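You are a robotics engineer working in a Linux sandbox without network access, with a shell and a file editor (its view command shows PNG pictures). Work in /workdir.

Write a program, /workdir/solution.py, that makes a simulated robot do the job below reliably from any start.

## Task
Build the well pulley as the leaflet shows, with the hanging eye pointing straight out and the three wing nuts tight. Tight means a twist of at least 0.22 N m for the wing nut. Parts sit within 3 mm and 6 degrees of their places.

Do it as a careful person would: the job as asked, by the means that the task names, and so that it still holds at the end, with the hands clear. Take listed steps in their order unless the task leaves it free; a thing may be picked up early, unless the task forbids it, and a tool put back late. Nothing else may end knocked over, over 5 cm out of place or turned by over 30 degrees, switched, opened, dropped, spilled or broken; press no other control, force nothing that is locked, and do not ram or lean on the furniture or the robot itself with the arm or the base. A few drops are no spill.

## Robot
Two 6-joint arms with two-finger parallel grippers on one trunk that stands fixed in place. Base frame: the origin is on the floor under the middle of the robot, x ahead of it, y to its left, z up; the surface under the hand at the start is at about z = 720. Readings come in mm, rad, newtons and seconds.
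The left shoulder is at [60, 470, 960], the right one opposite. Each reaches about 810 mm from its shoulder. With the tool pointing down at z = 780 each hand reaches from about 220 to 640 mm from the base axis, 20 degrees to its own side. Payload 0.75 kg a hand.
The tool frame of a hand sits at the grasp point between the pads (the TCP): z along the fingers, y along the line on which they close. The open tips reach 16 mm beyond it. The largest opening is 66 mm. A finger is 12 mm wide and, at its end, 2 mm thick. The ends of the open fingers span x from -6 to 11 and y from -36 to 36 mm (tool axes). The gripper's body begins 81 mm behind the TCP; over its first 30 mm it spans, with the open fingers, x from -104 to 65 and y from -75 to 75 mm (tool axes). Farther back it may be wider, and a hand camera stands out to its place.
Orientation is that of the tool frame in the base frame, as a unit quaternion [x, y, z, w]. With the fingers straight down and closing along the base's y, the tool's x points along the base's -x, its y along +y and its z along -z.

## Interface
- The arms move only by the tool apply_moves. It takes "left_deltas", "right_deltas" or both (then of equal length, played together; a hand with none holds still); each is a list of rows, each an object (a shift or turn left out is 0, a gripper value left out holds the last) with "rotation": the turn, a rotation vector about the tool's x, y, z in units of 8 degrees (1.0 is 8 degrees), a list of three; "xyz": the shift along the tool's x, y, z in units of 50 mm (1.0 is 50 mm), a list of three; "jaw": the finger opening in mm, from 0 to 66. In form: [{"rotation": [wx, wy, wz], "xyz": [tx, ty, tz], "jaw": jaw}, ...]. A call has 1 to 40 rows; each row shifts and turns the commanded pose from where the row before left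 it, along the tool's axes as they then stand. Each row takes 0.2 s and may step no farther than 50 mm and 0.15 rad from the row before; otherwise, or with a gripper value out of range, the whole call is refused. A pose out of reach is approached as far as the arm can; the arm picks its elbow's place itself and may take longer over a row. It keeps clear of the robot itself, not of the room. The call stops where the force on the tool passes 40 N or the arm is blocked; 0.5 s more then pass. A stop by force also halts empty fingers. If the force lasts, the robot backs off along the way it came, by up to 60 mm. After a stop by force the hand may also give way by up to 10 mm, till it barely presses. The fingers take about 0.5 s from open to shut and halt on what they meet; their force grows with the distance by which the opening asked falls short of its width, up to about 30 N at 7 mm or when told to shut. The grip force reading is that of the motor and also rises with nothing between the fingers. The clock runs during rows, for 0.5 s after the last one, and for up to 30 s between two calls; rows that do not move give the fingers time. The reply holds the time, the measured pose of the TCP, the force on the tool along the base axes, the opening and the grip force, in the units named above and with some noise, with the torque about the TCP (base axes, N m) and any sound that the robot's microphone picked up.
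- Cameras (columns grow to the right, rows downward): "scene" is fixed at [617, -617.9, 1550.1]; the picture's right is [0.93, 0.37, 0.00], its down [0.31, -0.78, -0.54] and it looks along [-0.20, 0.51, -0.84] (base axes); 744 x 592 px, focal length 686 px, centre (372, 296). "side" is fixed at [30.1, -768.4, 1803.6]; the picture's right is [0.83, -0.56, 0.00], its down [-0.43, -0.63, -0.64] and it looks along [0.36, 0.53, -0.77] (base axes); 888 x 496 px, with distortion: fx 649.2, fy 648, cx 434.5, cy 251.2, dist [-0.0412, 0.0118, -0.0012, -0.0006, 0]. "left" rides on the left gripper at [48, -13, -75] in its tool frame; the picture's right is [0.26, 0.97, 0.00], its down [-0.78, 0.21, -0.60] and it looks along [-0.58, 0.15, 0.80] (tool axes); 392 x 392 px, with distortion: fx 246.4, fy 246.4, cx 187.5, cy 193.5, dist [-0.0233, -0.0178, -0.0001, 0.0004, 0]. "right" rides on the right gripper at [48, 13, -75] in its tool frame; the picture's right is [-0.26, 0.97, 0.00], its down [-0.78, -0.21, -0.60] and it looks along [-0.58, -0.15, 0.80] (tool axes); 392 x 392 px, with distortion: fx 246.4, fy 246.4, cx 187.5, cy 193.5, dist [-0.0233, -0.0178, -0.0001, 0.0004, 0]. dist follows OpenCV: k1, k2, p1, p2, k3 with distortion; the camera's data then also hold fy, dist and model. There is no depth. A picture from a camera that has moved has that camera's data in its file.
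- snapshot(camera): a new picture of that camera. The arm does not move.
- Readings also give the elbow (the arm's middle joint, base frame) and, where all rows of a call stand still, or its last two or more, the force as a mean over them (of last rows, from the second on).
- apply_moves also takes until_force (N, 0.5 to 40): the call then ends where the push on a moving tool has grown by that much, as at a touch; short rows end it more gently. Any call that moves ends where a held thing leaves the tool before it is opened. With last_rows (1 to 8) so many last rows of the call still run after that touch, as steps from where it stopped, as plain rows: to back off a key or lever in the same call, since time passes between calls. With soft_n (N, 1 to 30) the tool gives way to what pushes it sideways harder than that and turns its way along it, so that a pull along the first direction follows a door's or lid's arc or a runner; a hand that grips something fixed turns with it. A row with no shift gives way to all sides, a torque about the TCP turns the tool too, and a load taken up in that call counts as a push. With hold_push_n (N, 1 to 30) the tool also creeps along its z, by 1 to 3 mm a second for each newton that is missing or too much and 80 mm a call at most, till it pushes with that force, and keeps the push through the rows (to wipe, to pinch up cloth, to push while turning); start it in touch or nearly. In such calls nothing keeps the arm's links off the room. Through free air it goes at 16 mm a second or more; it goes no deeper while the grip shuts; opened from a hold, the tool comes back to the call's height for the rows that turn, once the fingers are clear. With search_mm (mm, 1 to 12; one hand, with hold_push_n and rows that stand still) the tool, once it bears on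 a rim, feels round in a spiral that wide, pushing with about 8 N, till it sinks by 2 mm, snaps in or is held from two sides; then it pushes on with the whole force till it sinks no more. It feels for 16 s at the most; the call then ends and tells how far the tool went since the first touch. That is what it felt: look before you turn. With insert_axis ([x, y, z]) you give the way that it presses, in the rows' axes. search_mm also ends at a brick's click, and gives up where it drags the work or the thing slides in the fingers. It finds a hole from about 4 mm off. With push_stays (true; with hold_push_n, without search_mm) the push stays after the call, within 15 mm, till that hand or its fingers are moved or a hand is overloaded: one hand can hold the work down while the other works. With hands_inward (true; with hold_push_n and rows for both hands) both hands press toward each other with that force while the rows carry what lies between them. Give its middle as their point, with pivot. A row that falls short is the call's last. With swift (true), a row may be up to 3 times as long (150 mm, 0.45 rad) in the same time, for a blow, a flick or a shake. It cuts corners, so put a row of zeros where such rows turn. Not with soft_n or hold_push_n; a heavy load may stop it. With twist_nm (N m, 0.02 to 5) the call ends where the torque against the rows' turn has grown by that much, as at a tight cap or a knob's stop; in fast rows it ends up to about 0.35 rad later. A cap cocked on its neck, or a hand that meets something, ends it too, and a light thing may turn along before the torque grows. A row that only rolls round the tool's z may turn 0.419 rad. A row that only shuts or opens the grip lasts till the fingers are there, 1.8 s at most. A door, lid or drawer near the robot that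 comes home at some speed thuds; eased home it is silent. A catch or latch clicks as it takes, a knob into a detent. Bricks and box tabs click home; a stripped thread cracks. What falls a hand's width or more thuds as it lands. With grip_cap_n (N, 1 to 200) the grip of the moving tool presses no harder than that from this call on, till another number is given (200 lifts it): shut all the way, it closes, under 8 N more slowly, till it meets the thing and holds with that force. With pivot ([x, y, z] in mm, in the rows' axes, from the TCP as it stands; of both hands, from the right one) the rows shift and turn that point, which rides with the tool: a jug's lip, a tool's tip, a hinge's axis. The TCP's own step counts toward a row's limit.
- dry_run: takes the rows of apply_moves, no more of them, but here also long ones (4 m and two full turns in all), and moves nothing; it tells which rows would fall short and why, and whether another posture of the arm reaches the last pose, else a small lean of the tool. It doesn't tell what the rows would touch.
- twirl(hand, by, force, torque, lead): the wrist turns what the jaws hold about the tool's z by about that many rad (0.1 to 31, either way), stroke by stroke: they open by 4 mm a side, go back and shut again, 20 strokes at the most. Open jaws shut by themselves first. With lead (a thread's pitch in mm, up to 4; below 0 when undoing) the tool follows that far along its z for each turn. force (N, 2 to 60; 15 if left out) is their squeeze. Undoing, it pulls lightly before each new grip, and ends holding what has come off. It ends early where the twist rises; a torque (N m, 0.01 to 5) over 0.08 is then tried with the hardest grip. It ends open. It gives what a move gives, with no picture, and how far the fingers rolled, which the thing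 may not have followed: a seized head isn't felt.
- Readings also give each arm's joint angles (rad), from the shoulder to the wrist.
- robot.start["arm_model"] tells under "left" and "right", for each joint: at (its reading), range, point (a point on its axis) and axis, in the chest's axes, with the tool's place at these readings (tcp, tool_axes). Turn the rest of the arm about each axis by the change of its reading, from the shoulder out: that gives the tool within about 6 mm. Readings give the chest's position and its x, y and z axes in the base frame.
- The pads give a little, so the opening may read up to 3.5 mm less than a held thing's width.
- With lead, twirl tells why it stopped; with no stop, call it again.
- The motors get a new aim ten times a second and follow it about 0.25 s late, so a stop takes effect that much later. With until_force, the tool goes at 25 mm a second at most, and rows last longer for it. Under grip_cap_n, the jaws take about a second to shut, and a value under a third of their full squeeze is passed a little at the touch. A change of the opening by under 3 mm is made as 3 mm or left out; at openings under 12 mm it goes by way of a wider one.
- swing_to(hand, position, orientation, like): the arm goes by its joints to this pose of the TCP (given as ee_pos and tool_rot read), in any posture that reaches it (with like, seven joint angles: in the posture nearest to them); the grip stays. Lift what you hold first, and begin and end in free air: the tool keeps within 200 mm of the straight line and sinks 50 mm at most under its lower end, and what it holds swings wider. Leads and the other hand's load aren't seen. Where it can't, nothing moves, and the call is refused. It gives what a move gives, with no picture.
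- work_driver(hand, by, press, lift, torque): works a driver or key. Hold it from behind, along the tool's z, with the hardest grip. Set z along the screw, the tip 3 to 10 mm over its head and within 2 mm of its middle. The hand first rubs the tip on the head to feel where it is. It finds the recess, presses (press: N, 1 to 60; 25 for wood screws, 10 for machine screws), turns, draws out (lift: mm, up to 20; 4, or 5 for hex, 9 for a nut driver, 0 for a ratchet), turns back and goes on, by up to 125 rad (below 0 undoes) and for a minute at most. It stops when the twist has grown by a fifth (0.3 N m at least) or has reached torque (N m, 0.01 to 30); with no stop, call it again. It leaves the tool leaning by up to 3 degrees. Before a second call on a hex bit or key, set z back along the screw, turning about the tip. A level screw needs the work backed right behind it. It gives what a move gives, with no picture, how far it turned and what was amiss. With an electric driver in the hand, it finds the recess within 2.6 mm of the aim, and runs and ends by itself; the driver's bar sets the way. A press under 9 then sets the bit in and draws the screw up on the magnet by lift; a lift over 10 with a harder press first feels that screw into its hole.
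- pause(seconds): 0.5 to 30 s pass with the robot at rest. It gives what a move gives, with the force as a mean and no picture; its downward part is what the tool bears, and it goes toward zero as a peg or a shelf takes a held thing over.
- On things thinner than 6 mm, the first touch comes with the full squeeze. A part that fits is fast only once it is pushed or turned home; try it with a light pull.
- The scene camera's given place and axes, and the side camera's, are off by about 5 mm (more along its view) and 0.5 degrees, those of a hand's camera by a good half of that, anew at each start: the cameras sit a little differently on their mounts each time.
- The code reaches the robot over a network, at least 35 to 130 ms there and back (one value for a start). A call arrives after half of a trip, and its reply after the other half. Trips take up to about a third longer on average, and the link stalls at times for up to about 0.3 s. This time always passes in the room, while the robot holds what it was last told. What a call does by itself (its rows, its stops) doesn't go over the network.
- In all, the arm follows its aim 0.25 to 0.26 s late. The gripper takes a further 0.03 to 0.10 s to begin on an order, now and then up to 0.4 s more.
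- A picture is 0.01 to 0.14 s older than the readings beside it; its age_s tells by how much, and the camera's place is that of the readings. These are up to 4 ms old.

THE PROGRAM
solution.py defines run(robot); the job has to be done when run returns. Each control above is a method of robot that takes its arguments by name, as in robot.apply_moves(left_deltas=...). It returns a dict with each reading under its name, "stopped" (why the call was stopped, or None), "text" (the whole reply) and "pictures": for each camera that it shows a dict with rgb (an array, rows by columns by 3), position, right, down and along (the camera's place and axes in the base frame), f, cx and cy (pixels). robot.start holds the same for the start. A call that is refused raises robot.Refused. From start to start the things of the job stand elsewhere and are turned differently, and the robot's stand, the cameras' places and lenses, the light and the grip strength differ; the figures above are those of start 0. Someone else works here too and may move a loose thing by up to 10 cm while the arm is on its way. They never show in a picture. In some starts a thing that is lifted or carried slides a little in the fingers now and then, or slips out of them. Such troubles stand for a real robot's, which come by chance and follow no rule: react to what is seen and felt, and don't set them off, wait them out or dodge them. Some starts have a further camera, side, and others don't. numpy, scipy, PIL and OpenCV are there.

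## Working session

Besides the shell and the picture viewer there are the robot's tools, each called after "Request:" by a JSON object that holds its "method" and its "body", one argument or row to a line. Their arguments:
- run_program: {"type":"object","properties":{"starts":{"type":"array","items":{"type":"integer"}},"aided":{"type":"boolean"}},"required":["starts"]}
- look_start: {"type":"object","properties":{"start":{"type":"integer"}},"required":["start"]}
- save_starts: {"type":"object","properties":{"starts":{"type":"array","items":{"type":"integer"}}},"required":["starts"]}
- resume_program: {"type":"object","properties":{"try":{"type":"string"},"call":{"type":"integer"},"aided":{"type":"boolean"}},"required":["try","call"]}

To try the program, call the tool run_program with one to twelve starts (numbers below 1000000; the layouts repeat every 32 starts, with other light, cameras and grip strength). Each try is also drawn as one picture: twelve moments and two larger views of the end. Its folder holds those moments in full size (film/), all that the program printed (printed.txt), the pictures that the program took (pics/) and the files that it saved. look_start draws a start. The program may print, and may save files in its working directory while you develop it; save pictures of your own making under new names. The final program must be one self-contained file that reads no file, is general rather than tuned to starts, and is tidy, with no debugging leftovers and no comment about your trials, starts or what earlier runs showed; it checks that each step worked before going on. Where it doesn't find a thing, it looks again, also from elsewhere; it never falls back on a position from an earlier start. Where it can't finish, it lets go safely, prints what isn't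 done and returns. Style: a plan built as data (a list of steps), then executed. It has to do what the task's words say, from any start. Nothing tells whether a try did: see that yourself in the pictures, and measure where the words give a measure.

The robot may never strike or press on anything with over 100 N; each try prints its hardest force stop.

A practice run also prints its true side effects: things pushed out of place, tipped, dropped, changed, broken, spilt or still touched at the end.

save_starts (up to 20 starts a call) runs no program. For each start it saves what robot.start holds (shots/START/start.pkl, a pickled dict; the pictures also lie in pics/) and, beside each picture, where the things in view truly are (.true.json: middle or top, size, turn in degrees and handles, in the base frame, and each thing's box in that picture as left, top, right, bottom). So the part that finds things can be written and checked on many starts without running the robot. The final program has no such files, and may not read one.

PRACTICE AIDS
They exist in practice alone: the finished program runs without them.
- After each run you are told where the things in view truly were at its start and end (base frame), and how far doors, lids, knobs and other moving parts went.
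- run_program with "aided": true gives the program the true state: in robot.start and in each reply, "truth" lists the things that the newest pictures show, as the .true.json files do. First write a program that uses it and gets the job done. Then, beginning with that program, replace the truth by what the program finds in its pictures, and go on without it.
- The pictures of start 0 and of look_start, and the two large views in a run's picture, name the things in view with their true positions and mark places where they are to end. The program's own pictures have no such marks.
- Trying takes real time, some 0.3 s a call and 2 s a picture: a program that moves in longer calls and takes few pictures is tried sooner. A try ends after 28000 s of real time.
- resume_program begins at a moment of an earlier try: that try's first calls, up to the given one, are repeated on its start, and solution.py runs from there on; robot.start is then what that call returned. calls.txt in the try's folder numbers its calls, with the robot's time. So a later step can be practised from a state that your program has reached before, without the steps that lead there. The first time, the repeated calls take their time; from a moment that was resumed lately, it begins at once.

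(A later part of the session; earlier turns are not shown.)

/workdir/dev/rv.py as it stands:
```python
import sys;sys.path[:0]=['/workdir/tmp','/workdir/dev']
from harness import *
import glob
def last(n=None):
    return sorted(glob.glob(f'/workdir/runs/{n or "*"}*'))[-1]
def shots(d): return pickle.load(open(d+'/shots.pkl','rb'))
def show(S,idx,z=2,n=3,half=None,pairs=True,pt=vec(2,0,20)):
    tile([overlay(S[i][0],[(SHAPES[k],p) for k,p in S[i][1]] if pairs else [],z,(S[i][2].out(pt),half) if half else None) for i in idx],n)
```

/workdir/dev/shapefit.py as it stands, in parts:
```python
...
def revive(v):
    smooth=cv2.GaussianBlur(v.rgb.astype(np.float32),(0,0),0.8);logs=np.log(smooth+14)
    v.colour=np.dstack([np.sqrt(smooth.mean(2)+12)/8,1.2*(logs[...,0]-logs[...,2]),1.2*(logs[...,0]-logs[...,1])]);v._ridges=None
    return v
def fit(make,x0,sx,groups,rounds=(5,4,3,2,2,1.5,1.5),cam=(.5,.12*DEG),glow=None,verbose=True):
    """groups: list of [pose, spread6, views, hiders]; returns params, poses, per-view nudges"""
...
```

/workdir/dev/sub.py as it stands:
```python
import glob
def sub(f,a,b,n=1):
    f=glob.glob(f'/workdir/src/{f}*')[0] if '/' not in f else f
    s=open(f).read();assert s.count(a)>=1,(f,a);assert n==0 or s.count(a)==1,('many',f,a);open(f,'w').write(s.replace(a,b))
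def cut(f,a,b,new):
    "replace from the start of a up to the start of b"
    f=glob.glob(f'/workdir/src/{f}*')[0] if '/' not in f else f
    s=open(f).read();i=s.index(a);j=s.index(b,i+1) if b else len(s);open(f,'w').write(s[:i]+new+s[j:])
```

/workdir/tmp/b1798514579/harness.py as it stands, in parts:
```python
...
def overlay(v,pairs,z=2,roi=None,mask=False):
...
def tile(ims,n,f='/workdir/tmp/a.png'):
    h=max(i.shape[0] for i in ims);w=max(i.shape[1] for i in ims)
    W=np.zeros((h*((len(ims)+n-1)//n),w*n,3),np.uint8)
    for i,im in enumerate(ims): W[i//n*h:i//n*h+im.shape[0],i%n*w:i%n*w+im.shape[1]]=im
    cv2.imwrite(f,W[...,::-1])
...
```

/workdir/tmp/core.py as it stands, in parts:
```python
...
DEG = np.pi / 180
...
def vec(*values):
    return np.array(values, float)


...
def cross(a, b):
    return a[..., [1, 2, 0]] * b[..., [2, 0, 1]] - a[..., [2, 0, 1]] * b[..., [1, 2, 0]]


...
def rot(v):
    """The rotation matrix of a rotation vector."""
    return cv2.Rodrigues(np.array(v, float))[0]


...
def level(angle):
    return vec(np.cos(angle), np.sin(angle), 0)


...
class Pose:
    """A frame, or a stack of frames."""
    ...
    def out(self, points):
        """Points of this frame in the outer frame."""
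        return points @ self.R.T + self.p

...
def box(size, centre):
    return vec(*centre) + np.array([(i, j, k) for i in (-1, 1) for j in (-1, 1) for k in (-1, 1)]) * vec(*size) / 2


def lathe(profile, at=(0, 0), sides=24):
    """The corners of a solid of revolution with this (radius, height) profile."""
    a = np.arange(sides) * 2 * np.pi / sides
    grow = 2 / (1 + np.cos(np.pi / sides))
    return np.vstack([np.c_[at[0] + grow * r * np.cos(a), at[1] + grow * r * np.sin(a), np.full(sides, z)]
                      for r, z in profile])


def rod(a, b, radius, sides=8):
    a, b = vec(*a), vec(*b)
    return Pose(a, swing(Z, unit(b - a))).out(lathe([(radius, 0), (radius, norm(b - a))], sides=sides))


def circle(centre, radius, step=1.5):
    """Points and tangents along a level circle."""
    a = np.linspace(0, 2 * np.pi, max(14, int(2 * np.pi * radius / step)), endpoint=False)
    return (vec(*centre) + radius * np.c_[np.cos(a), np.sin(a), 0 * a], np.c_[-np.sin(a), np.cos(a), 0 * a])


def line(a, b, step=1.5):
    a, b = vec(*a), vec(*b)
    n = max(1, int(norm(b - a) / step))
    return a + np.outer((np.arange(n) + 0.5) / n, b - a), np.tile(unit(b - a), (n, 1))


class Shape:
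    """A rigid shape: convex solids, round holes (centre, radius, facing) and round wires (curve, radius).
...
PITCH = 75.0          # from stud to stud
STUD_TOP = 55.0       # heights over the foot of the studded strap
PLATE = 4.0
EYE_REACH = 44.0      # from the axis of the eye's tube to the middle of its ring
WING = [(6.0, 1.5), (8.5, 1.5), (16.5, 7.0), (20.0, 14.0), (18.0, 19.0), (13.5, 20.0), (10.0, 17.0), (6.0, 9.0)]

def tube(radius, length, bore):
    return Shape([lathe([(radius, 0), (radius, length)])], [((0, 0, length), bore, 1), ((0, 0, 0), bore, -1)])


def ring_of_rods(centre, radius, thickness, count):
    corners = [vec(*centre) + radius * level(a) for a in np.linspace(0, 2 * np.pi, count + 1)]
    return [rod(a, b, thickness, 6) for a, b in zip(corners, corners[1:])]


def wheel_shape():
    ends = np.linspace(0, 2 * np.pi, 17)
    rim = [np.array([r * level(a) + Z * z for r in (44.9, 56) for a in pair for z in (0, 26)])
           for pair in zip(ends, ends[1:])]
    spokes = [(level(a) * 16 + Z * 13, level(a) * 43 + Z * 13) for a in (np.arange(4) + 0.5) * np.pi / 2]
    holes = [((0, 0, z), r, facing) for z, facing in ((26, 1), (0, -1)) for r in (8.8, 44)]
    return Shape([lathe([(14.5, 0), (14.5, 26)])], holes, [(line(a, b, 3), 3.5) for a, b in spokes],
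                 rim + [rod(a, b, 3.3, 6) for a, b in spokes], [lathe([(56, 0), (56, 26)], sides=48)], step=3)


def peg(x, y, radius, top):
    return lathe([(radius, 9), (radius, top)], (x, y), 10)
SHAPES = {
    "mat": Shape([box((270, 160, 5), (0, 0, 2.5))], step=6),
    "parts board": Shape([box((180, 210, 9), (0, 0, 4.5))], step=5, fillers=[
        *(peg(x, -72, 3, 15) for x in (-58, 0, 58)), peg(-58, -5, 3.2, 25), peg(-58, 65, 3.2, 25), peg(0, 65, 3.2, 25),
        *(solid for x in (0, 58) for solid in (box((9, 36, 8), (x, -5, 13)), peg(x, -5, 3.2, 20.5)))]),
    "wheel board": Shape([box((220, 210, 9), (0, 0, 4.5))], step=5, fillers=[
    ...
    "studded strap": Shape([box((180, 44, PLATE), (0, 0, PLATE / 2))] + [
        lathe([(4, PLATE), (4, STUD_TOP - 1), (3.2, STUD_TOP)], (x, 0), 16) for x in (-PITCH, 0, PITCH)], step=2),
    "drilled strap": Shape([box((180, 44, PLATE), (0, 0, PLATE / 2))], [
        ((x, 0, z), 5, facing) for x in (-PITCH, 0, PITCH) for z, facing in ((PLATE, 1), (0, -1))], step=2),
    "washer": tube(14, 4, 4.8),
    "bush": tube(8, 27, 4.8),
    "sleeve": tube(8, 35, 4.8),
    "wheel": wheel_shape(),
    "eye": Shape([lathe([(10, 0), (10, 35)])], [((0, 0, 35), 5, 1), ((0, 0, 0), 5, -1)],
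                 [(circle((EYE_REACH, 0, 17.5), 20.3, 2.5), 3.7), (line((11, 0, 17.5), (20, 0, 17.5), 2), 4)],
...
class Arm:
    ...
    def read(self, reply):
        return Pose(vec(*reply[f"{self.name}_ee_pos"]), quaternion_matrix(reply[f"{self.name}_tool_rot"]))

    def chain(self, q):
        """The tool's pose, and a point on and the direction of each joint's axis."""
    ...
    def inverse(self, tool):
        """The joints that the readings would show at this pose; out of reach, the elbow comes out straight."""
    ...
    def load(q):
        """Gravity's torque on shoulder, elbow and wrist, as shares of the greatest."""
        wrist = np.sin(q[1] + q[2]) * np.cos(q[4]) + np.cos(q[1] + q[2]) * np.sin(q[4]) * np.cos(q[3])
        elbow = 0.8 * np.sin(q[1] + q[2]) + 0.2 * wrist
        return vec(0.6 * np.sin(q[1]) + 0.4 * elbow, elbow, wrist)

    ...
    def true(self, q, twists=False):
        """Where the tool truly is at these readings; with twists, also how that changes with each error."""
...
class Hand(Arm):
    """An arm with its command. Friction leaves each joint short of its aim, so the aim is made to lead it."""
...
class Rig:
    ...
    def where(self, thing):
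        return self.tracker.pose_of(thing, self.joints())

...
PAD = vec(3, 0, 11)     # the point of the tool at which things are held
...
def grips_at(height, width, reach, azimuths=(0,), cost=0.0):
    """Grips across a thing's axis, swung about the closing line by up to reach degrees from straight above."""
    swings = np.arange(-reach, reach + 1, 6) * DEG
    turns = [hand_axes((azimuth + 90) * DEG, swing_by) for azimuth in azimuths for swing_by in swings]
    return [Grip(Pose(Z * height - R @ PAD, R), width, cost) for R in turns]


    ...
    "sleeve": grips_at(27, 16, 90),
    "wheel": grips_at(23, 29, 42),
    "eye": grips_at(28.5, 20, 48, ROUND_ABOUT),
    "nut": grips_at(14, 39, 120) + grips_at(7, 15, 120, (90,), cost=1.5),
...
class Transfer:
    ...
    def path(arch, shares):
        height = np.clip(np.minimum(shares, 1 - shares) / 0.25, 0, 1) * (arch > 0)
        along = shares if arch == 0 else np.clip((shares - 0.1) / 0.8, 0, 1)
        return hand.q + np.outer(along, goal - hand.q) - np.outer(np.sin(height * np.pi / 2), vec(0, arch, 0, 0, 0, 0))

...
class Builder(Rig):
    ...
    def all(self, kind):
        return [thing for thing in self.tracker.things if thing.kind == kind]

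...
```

View /workdir/tmp/a.png

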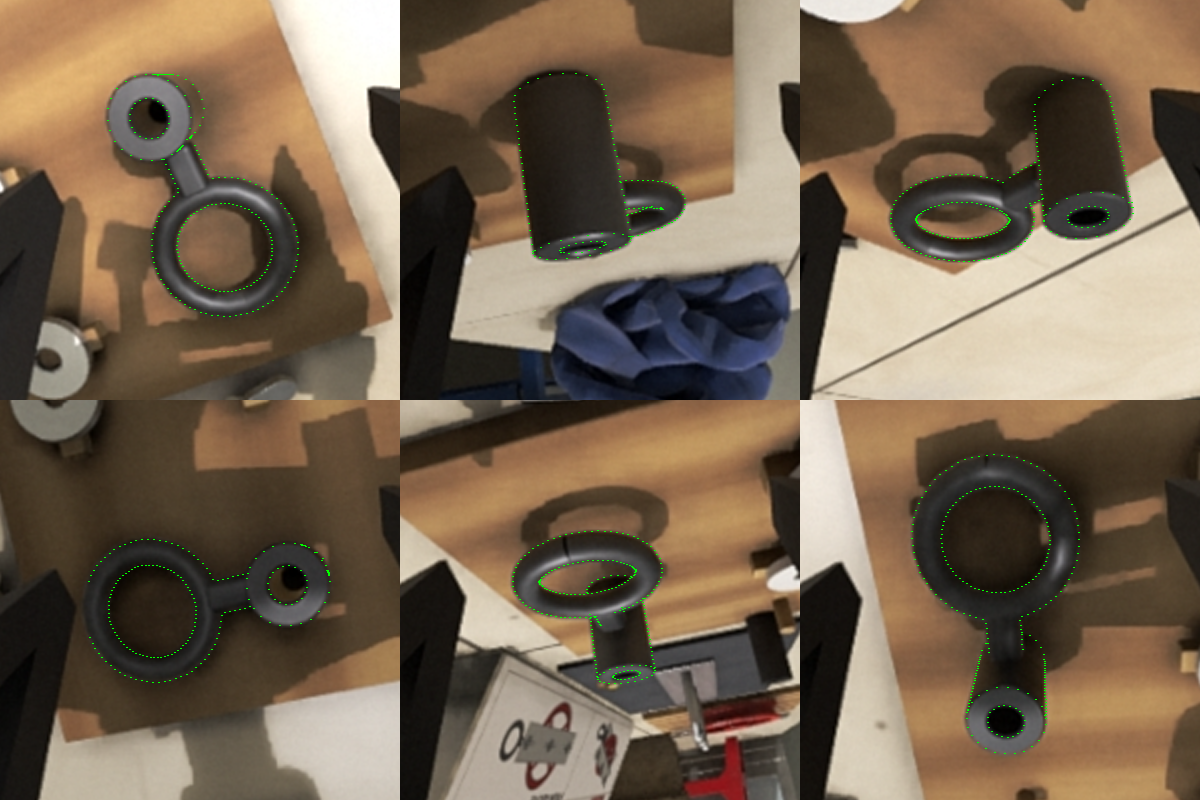

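```bash
cd /workdir; cat > tmp/x.py <<'E'
import sys;sys.path.insert(0,'dev')
from shapefit import *
S,log=shots(last('013'));V=[revive(s[0]) for s in S]
S2,_=shots(last('012'));V2=[revive(s[0]) for s in S2]
def pose(S,i,k,n=0): return [p for kk,p in S[i][1] if kk==k][n]
def wheel(x):
    hub,bore,inner,outer,sp,h0,h1,r0,r1=x
    ends = np.linspace(0, 2 * np.pi, 17)
    rim = [np.array([r * level(a) + Z * z for r in (inner+.9, outer-3) for a in pair for z in (r0, r1)]) for pair in zip(ends, ends[1:])]
    spokes = [(level(a) * 16 + Z * 13, level(a) * 43 + Z * 13) for a in (np.arange(4)+.5) * np.pi / 2]
    holes = [((0, 0, z), r, f) for z,r,f in ((h1,bore,1),(h0,bore,-1),(r1,inner,1),(r0,inner,-1))]
    return Shape([lathe([(hub, h0), (hub, h1)])], holes, [(line(a, b, 3), sp) for a, b in spokes], rim + [rod(a, b, sp-.2, 6) for a, b in spokes], [lathe([(outer, r0), (outer, r1)], sides=48)], step=3)
G=[[Pose(pose(S,41,'wheel').p,rot(Z*115*DEG)),vec(1,1,1,.03,.03,.05),V[36:42]+V2[25:28],[]]]
x,P,per=fit(wheel,[14.5,8.8,44,56,3.5,0,26,0,26],[.5,.5,2,.3,1,.5,.5,2,2],G,rounds=(6,5,4,3,2,2,1.5,1.5))
print(P[0].p,P[0].tilt/DEG,P[0].yaw/DEG)
sh=wheel(x);ims=[overlay(v,[(sh,p)],2,(p.out(sh.centre),200)) for _,_,v,p,_ in per]
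def strap(x):
    r,r2,c,top=x
    return Shape([box((180, 44, PLATE), (0, 0, PLATE / 2))] + [lathe([(r, PLATE), (r, top - c), (r2, top)], (a, 0), 16) for a in (-PITCH, 0, PITCH)], step=1.5)
G=[[pose(S,43,'studded strap'),vec(1,1,.2,.003,.003,.02),V[42:44]+V2[13:16],[]]]
x,P,per=fit(strap,[4,3.2,1,55],[.5,1,1,.3],G,rounds=(3,2,2,1.5,1.5))
ims=ims[:6]+[overlay(v,[],6,(p.out(Z*45),200)) for _,_,v,p,_ in per[:3]]
tile(ims,3)
E
time python3 tmp/x.py
```

```text
6 0.328 [14.73, 8.33, 44.47, 55.77, 3.36, 0.97, 26.05, -0.36, 25.02] glow 0.25
5 0.470 [14.91, 8.09, 44.66, 55.77, 3.29, 1.39, 26.33, -0.35, 24.72] glow 0.35
4 0.548 [14.99, 8.18, 44.81, 55.81, 3.28, 1.59, 26.61, -0.3, 24.58] glow 0.45
3 0.620 [15.05, 8.27, 44.9, 55.85, 3.29, 1.64, 26.81, -0.23, 24.47] glow 0.50
2 0.644 [15.08, 8.24, 44.98, 55.89, 3.3, 1.5, 26.85, -0.13, 24.38] glow 0.50
2 0.647 [15.08, 8.18, 44.96, 55.84, 3.3, 1.41, 26.85, -0.01, 24.29] glow 0.50
1.5 0.653 [15.09, 8.13, 44.99, 55.87, 3.31, 1.1, 26.82, 0.02, 24.18] glow 0.46
1.5 0.648 [15.11, 8.1, 45.02, 55.91, 3.32, 0.95, 26.79, 0.09, 24.07] glow 0.42
sd [0.05, 0.07, 0.09, 0.11, 0.04, 0.3, 0.11, 0.2, 0.11]
[425.7 184.8 728.6] 1.026892945654042 114.91038931252228
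3 0.653 [4.0, 3.52, 1.5, 55.12] glow 0.25
2 0.660 [4.01, 3.45, 1.42, 55.15] glow 0.27
2 0.662 [4.02, 3.36, 1.25, 55.18] glow 0.30
1.5 0.668 [4.03, 3.26, 1.34, 55.2] glow 0.31
1.5 0.668 [4.03, 3.2, 1.4, 55.21] glow 0.32
sd [0.03, 0.11, 0.43, 0.17]
real	0m6.385s
user	0m6.011s
sys	0m0.341s
```

View /workdir/tmp/a.png

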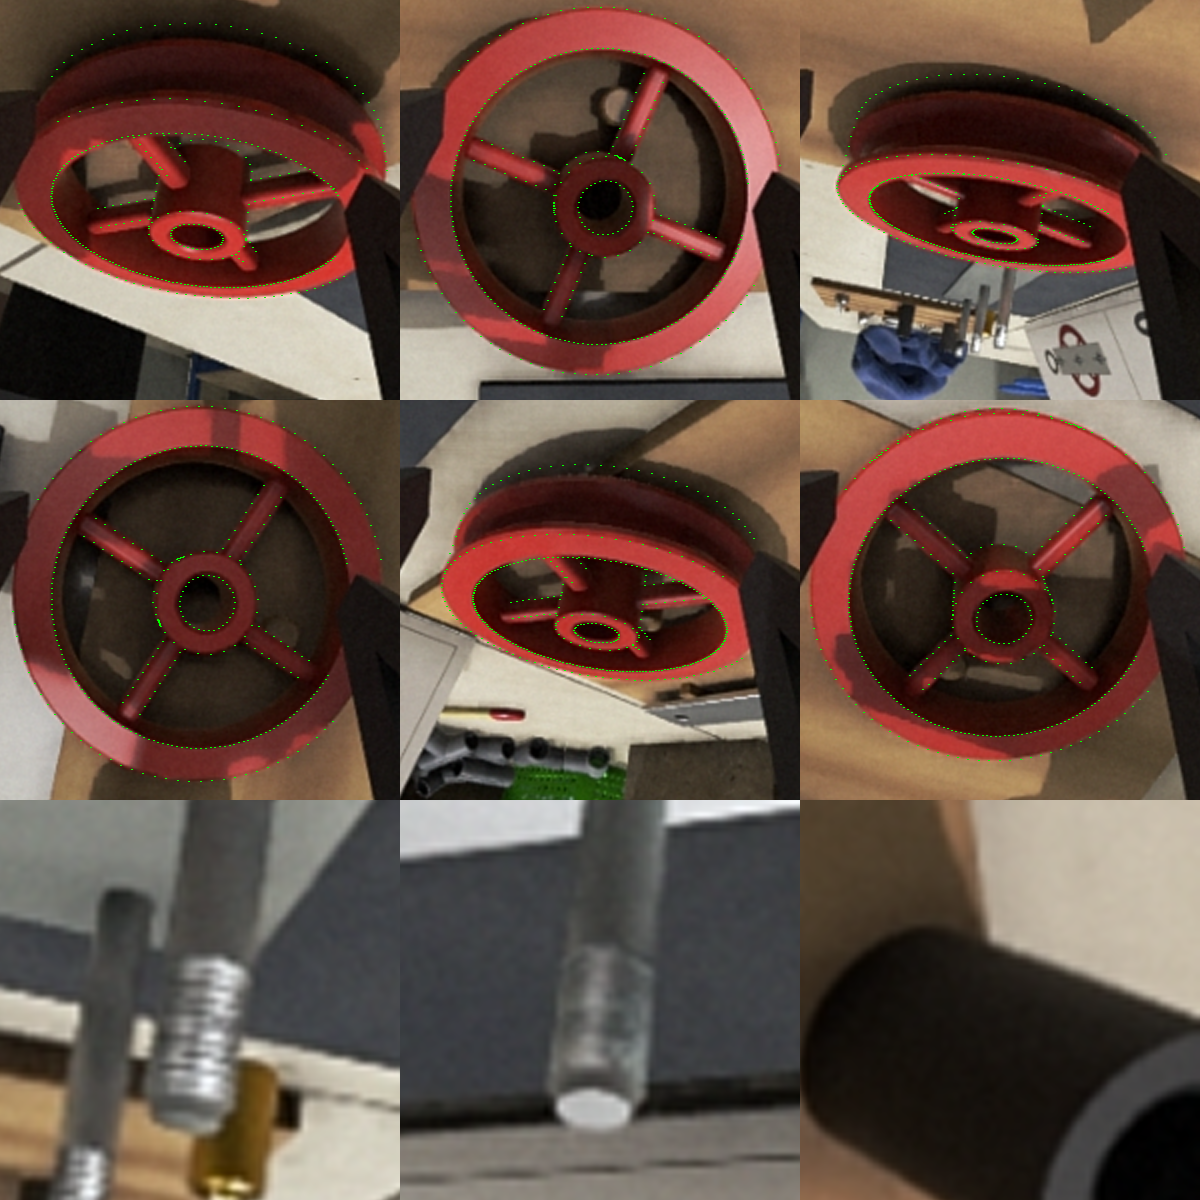

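```bash
cd /workdir; python3 - <<'E'
import sys;sys.path.insert(0,'dev')
from sub import *
sub('p1',"EYE_REACH = 44.0 ","EYE_REACH = 43.3 ")
sub('p1',"WING = [(6.0, 1.5), (8.5, 1.5), (16.5, 7.0), (20.0, 14.0), (18.0, 19.0), (13.5, 20.0), (10.0, 17.0), (6.0, 9.0)]","WING = [(6.0, 2.0), (11.0, 2.0), (19.7, 10.9), (19.9, 17.2), (17.5, 19.9), (12.3, 19.9), (6.3, 9.0)]")
cut('p1',"def wheel_shape","def peg",'''def wheel_shape():
    ends = np.linspace(0, 2 * np.pi, 17)
    rim = [np.array([r * level(a) + Z * z for r in (45.9, 56) for a in pair for z in (3, 23)])
           for pair in zip(ends, ends[1:])]
    spokes = [(level(a) * 16 + Z * 13, level(a) * 44 + Z * 13) for a in (np.arange(4) + 0.5) * np.pi / 2]
    holes = [((0, 0, 13 + facing * half), r, facing) for facing in (1, -1) for r, half in ((8.2, 13), (45, 10))]
    return Shape([lathe([(15, 0), (15, 26)])], holes, [(line(a, b, 3), 3.3) for a, b in spokes],
                 rim + [rod(a, b, 3.1, 6) for a, b in spokes], [lathe([(56, 3), (56, 23)], sides=48)], step=3)


''')
sub('p1',"(4, STUD_TOP - 1), (3.2, STUD_TOP)","(4, STUD_TOP - 1.3), (3.1, STUD_TOP)")
sub('p1','tube(14, 4, 4.8)','tube(14, 4, 4.6)');sub('p1','tube(8, 27, 4.8)','tube(7.9, 27, 4.6)')
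cut('p1','    "eye": Shape(','\n}\n','''    "eye": Shape([lathe([(10.4, 0), (10.4, 35)])], [((0, 0, 35), 4.8, 1), ((0, 0, 0), 4.8, -1)],
                 [(circle((EYE_REACH, 0, 17.5), 18, 2.5), 3.8), (line((11, 0, 17.5), (21, 0, 17.5), 2), 4.8)],
                 ring_of_rods((EYE_REACH, 0, 17.5), 18, 3.3, 12) + [rod((9, 0, 17.5), (24, 0, 17.5), 4.5)]),
    "nut": Shape([lathe([(8, 0), (7, 9)])] + [
        np.array([(s * x, y, z) for x, z in WING for y in (-1.6, 1.6)]) for s in (-1, 1)],
        [((0, 0, 9), 4.1, 1), ((0, 0, 0), 4.1, -1)]),''')
sub('p5','grips_at(23, 29, 42)','grips_at(23, 30, 42)');sub('p5','grips_at(28.5, 20, 48','grips_at(28.5, 21, 48')
E
cat src/p*.py > tmp/core.py
cat > tmp/x.py <<'E'
import sys;sys.path.insert(0,'dev')
from shapefit import *
S,log=shots(last('013'));V=[revive(s[0]) for s in S]
S2,_=shots(last('012'));V2=[revive(s[0]) for s in S2]
def pose(S,i,k,n=0): return [p for kk,p in S[i][1] if kk==k][n]
sh=SHAPES['wheel']
G=[[Pose(pose(S,41,'wheel').p,rot(Z*115*DEG)),vec(1,1,1,.03,.03,.05),V[36:42]+V2[25:28],[]]]
x,P,per=fit(lambda x:sh,[0],[1e-4],G,rounds=(4,3,2,1.5));print(P[0].p)
ims=[overlay(v,[(sh,p)],1,None) for _,_,v,p,_ in per[:3]]
pb=Shape(SHAPES['parts board'].solids);wb=Shape(SHAPES['wheel board'].solids)
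for i in (31,33,35): ims.append(overlay(V[i],[(pb,pose(S,i,'parts board')),(SHAPES['washer'],pose(S,i,'washer',0)),(SHAPES['washer'],pose(S,i,'washer',1))],2,(vec(410,-320,737),196)))
for i in (57,58): ims.append(overlay(V2[i],[(wb,pose(S2,i,'wheel board')),(SHAPES['drilled strap'],pose(S2,i,'drilled strap'))],1))
ims.append(overlay(V2[66],[(pb,pose(S2,66,'parts board'))],1))
tile(ims,3)
E
time python3 tmp/x.py
```

```text
4 0.317 [0.0] glow 0.10
3 0.447 [0.0] glow 0.16
2 0.501 [0.0] glow 0.18
1.5 0.511 [0.0] glow 0.15
sd [0.0]
[425.7 184.9 728.5]
real	0m1.759s
user	0m1.436s
sys	0m0.272s
```

View /workdir/tmp/a.png

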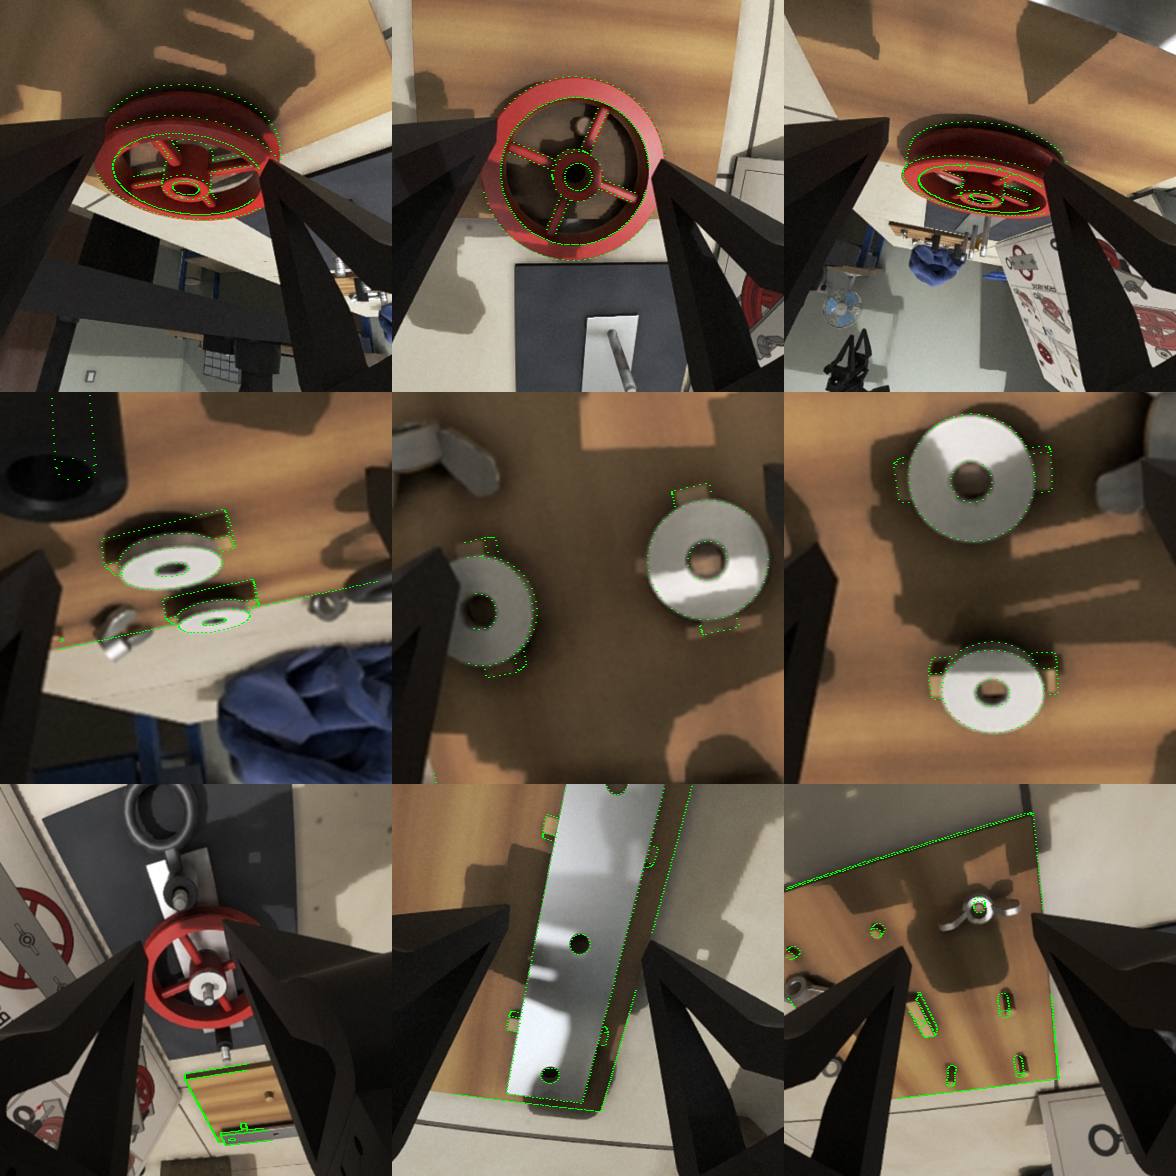

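```bash
cd /workdir; cat > tmp/x.py <<'E'
import sys;sys.path.insert(0,'dev')
from shapefit import *
S,log=shots(last('013'));V=[revive(s[0]) for s in S]
S2,_=shots(last('012'));V2=[revive(s[0]) for s in S2]
def pose(S,i,k,n=0): return [p for kk,p in S[i][1] if kk==k][n]
def wheel(x):
    hub,bore,inner,outer,sp,h0,h1,r0,r1,zs=x
    ends = np.linspace(0, 2 * np.pi, 17)
    rim = [np.array([r * level(a) + Z * z for r in (inner+.9, outer-3) for a in pair for z in (r0, r1)]) for pair in zip(ends, ends[1:])]
    spokes = [(level(a) * 16 + Z * zs, level(a) * 43 + Z * zs) for a in (np.arange(4)+.5) * np.pi / 2]
    holes = [((0, 0, z), r, f) for z,r,f in ((h1,bore,1),(h0,bore,-1),(r1,inner,1),(r0,inner,-1))]
    return Shape([lathe([(hub, h0), (hub, h1)])], holes, [(line(a, b, 3), sp) for a, b in spokes], rim + [rod(a, b, sp-.2, 6) for a, b in spokes], [lathe([(outer, r0), (outer, r1)], sides=48)], step=3)
G=[[Pose(vec(425.7,184.8,729),rot(Z*115*DEG)),vec(1,1,.1,.03,.03,.05),V[36:42]+V2[25:28],[]]]
x,P,per=fit(wheel,[15,8.2,45,56,3.3,0,26,4,23,13],[.5,.5,2,.3,1,.5,.5,2,2,1],G,rounds=(3,3,2,2,1.5,1.5,1.5))
print(P[0].p,P[0].tilt/DEG,P[0].yaw/DEG)
sh=wheel(x);ims=[overlay(v,[(sh,p)],3,(p.out(sh.centre),300)) for _,_,v,p,_ in per]
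ims=[ims[0],ims[4]]
tile([np.where((i==(0,255,0)).all(2,keepdims=True),i,(255*(i/255)**.55).astype(np.uint8)) for i in ims],2)
E
time python3 tmp/x.py
```

```text
3 0.493 [15.09, 8.17, 45.09, 56.07, 3.35, 0.2, 26.15, 4.56, 23.03, 12.78] glow 0.19
3 0.584 [15.13, 8.22, 45.15, 56.11, 3.38, 0.44, 26.17, 4.92, 23.02, 12.64] glow 0.29
2 0.633 [15.13, 8.21, 45.19, 56.13, 3.38, 0.53, 26.19, 4.98, 23.0, 12.61] glow 0.29
2 0.641 [15.12, 8.18, 45.2, 56.13, 3.38, 0.55, 26.24, 5.01, 23.02, 12.61] glow 0.30
1.5 0.646 [15.11, 8.13, 45.21, 56.13, 3.37, 0.49, 26.27, 4.96, 23.02, 12.58] glow 0.29
1.5 0.645 [15.11, 8.09, 45.19, 56.11, 3.36, 0.49, 26.3, 4.91, 23.05, 12.56] glow 0.29
1.5 0.647 [15.12, 8.04, 45.19, 56.1, 3.36, 0.51, 26.32, 4.86, 23.08, 12.54] glow 0.29
sd [0.05, 0.07, 0.08, 0.1, 0.04, 0.32, 0.21, 0.25, 0.21, 0.23]
[425.8 184.7 729. ] 0.7523741573983269 114.71935959443192
real	0m5.444s
user	0m4.965s
sys	0m0.318s
```

View /workdir/tmp/a.png

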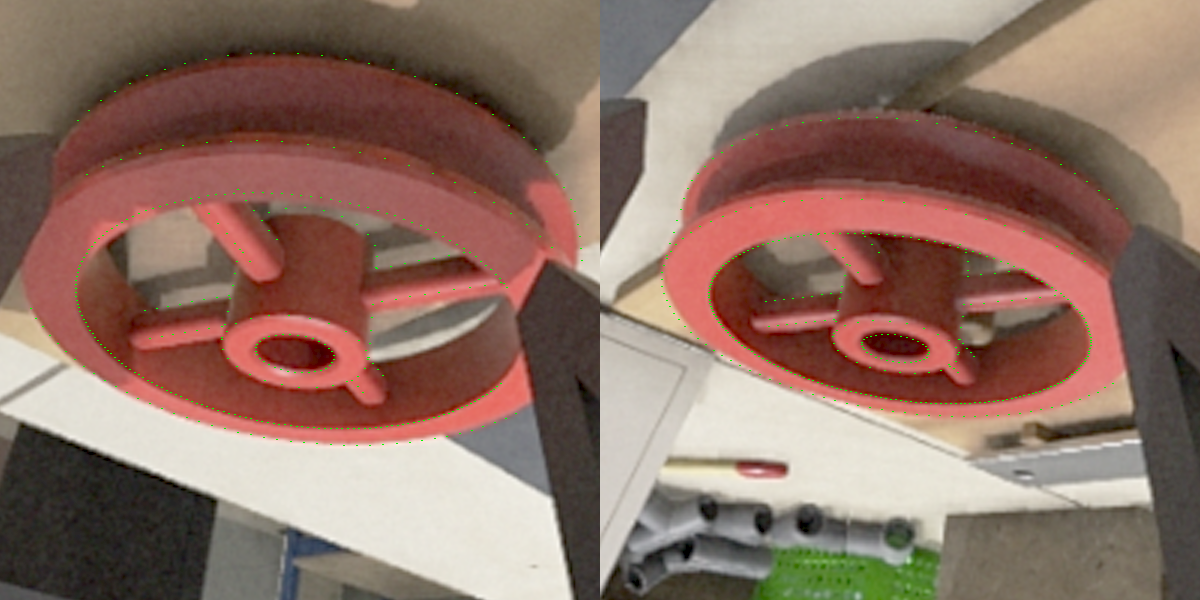

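```bash
cd /workdir; python3 - <<'E'
import sys;sys.path.insert(0,'dev')
from sub import *
sub('p1',"for z in (3, 23)]","for z in (4, 22)]");sub('p1',"(45, 10))]","(45, 9.1))]");sub('p1',"[(56, 3), (56, 23)]","[(56, 4), (56, 22.2)]")
E
cat src/p*.py > tmp/core.py
cat > tmp/x.py <<'E'
import sys;sys.path.insert(0,'dev')
from rv import *
d=last('012');S,log=shots(d)
rig,=load(d+'/cp_7.pkl');h=rig.right
def show(a,b,stud):
    q0=None
    for n,k,kw,r in log:
        if a<=n<=b:
            if k!='apply_moves': print(n,k);continue
            q=h.inverse(h.read(r));t=h.true(q);rows=kw.get('right_deltas',[])
            print(n,len(rows),t.out(PAD)-stud,'dq',np.round((q-q0)/DEG,2).tolist() if q0 is not None else '','F',r['right_ft_force'],'T',r['right_wrist_torque']);q0=q
show(366,378,rig.base.pose.out(vec(75,0,55)));print();show(176,199,rig.base.pose.out(vec(0,0,55)))
E
python3 tmp/x.py
```

```text
366 snapshot
367 6 [ 1.3  1.3 22.6] dq  F [2.5, 3.0, 2.7] T [-0.21, 0.15, 0.0]
368 snapshot
369 2 [ 0.1 -0.3 18.1] dq [-0.4, 0.07, 0.8, 1.0, -0.69, -0.74] F [2.0, 4.2, 2.8] T [-0.2, 0.16, -0.01]
370 2 [-0.5 -0.7 17.3] dq [0.03, -0.01, 0.19, -0.06, -0.07, 0.05] F [1.0, 0.3, 2.2] T [-0.14, 0.08, 0.05]
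371 2 [-0.9 -0.6 15.4] dq [0.05, 0.19, 0.01, -0.05, -0.1, -0.18] F [-9.6, -9.6, 1.2] T [-0.05, 0.01, 0.0]
372 2 [ 1.1  1.7 15.4] dq [0.04, 0.06, -0.13, -0.01, -0.71, 0.05] F [-3.6, -3.9, 1.7] T [-0.15, 0.21, -0.03]
373 2 [ 1.   1.3 14.5] dq [0.03, 0.04, 0.11, -0.17, -0.09, 0.25] F [-3.4, -3.8, 1.7] T [-0.02, 0.09, -0.02]
374 2 [ 1.   1.4 14.4] dq [0.01, 0.02, -0.03, -0.0, 0.0, 0.01] F [-3.4, -4.2, 4.8] T [0.06, 0.06, -0.03]
375 2 [ 1.1  1.4 14.3] dq [-0.01, 0.03, -0.03, 0.0, 0.0, -0.01] F [-2.9, -3.3, 5.4] T [-0.06, 0.19, -0.01]
376 2 [ 1.1  1.4 14.3] dq [0.0, 0.0, 0.0, 0.0, 0.0, 0.0] F [-10.0, -10.7, 4.4] T [0.07, -0.12, 0.06]
377 2 [ 2.3  2.5 14.3] dq [-0.03, 0.2, -0.38, 0.11, -0.03, -0.07] F [-6.2, -7.4, 8.4] T [-0.23, 0.33, 0.02]
378 snapshot

176 28 [ 1.4 -2.2 23.7] dq  F [-5.1, -6.8, 1.3] T [-0.02, -0.06, -0.03]
177 snapshot
178 6 [-0.1 -0.6  9.1] dq [0.22, 1.06, 0.82, 0.06, -2.01, 0.02] F [3.7, 3.2, 2.3] T [-0.2, 0.1, 0.06]
179 snapshot
180 2 [-2.3 -1.5  4.5] dq [-0.16, 0.35, 0.23, 0.79, 0.03, -0.32] F [-6.3, -6.2, 1.5] T [-0.02, -0.08, 0.0]
181 2 [-1.3 -1.2  6. ] dq [-0.02, -0.07, -0.14, -0.08, -0.01, -0.39] F [-1.7, -2.5, -3.2] T [-0.05, 0.13, -0.01]
182 2 [-0.9 -0.8  6.3] dq [0.01, 0.01, -0.06, 0.0, -0.06, 0.01] F [1.7, 0.6, -3.4] T [-0.03, 0.04, 0.0]
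183 2 [-0.6  0.2  6.7] dq [-0.02, -0.02, 0.0, 0.23, -0.23, 0.37] F [-2.9, -3.9, 1.7] T [-0.15, 0.18, 0.04]
184 2 [-0.5  0.4  6.1] dq [0.01, 0.11, -0.1, -0.0, -0.01, 0.01] F [-10.9, -11.3, 2.6] T [0.05, -0.06, 0.0]
185 2 [0.1 0.2 5. ] dq [0.02, 0.19, -0.18, -0.24, -0.02, -0.05] F [2.8, 3.5, 2.4] T [-0.11, 0.18, -0.01]
186 2 [-0.2  0.1  4.6] dq [0.01, -0.04, 0.17, 0.0, -0.12, -0.0] F [3.2, 2.6, 2.8] T [-0.13, 0.18, 0.01]
187 2 [-0.2 -0.1  3.7] dq [-0.01, 0.04, 0.1, 0.01, -0.14, -0.03] F [2.1, 1.9, 4.9] T [-0.11, 0.14, 0.02]
188 2 [-0.3 -0.1  3.5] dq [0.01, -0.0, 0.04, 0.0, -0.04, 0.0] F [1.5, 1.8, 5.4] T [-0.13, 0.16, 0.04]
189 2 [-0.4 -0.1  3.3] dq [0.01, -0.0, 0.04, 0.0, -0.04, 0.0] F [2.8, 1.4, 8.4] T [-0.19, 0.25, 0.02]
190 snapshot
191 2 [-1.6  0.2  1.5] dq [0.07, 0.4, -0.47, 0.07, 0.52, 0.24] F [-6.5, -7.8, 1.2] T [0.02, -0.14, 0.01]
192 2 [-0.6  0.   0.3] dq [-0.18, 0.18, -0.07, 0.31, -0.18, -0.48] F [1.5, 1.4, 3.7] T [-0.25, 0.15, 0.05]
193 2 [-0.8 -0.  -1.8] dq [0.06, -0.09, 0.6, -0.1, -0.75, 0.03] F [2.0, 2.3, 3.8] T [-0.12, 0.22, 0.03]
194 2 [-0.8  0.1 -5.8] dq [0.05, 0.38, 0.04, -0.11, -0.43, 0.04] F [2.7, 2.9, 2.7] T [-0.21, 0.2, -0.02]
195 2 [-0.7 -0.  -7.7] dq [-0.02, 0.18, 0.02, 0.03, -0.19, -0.22] F [-2.7, -3.0, 2.2] T [-0.16, 0.19, 0.03]
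196 2 [ -0.8   0.1 -10.2] dq [0.01, 0.23, 0.03, 0.01, -0.27, -0.02] F [-3.3, -2.4, 5.6] T [-0.21, 0.19, 0.03]
197 2 [ -0.6   0.2 -10.3] dq [-0.04, -0.05, 0.14, 0.15, -0.19, -0.12] F [2.3, 2.7, 10.8] T [-0.28, 0.29, 0.06]
198 2 [ -0.7   0.1 -10.3] dq [-0.01, 0.18, -0.39, -0.03, 0.44, 0.04] F [-15.7, -15.5, 9.3] T [0.1, -0.06, 0.01]
199 2 [ -0.2   0.  -14.1] dq [0.0, 0.42, -0.09, -0.12, -0.34, 0.18] F [-5.9, -5.4, 2.3] T [-0.16, 0.17, 0.07]
```

```bash
cd /workdir; cat > dev/joints.py <<'E'
from rv import *
def table(d,start,name,log=None):
    st=pickle.load(open(f'/workdir/shots/{start}/start.pkl','rb'))
    h=Hand(st,name);cmd=h.command;out=[];q0=h.q;a0=h.q
    for n,k,kw,r in log or shots(d)[1]:
        if k!='apply_moves': continue
        rows=kw.get(name+'_deltas')
        for row in rows or []:
            cmd=cmd@Pose(vec(*row.get('xyz',(0,0,0)))*50,rot(vec(*row.get('rotation',(0,0,0)))*8*DEG))
        q=h.inverse(h.read(r));a=h.inverse(cmd)
        tool,P,A=h.chain(q);F=vec(*r[name+'_ft_force']);T=vec(*r[name+'_wrist_torque'])
        tau=(cross(A,tool.p-P)@F)/1000+A@T
        ja=vec(*r[name+'_joint angles'])[[0,1,3,4,5,6]]+vec(0,11.23,-11.23,0,0,0)*DEG
        if rows: out.append((n,len(rows),a,a0,q,q0,tau,ja))
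        q0,a0=q,a
    return [np.array(c) for c in zip(*out)]
E
cat > tmp/x.py <<'E'
import sys;sys.path.insert(0,'dev')
from joints import *
n,nr,a,a0,q,q0,tau,ja=table(last('012'),21,'right')
W=np.full((900,1200,3),255,np.uint8)
for j in range(6):
    lag=(a-q)[:,j]/DEG;dq=(q-q0)[:,j]/DEG
    k=np.polyfit(lag,tau[:,j],1);res=tau[:,j]-np.polyval(k,lag)
    print(j,'k',k.round(3).tolist(),'res in deg %.3f'%(res.std()/abs(k[0])),'lag sd %.3f'%lag.std(),'read-vs-joint sd %.3f'%((q-ja)[:,j].std()/DEG))
    s=(.5,2.5,1.2,.8,.8,.8)[j]
    for r,(xs,ys,sx,sy) in enumerate(((dq,lag,1,s),(lag,tau[:,j]/k[0],s,s))):
        ox,oy=200+400*(j%3),112+225*(j//3*2+r)
        cv2.line(W,(ox-190,oy),(ox+190,oy),(200,200,200));cv2.line(W,(ox,oy-105),(ox,oy+105),(200,200,200))
        for x,y,m in zip(xs,ys,nr): cv2.circle(W,(int(ox+np.clip(x/sx,-1,1)*180),int(oy-np.clip(y/sy,-1,1)*100)),2,(255,0,0) if m==2 else (0,0,255),-1)
        cv2.putText(W,f'j{j} '+('lag vs dq' if r==0 else 'tau vs lag'),(ox-190,oy-95),0,.5,(0,0,0))
cv2.imwrite('tmp/a.png',W[...,::-1])
E
python3 tmp/x.py
```

```text
0 k [-1.256, 0.036] res in deg 0.277 lag sd 0.146 read-vs-joint sd 0.039
1 k [-0.837, -0.726] res in deg 1.845 lag sd 0.892 read-vs-joint sd 0.056
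2 k [-1.865, 1.486] res in deg 1.011 lag sd 0.517 read-vs-joint sd 0.098
3 k [-0.037, 0.004] res in deg 3.524 lag sd 0.300 read-vs-joint sd 0.081
4 k [-0.433, 0.341] res in deg 3.048 lag sd 0.397 read-vs-joint sd 0.098
5 k [0.007, -0.001] res in deg 4.915 lag sd 0.286 read-vs-joint sd 0.088
```

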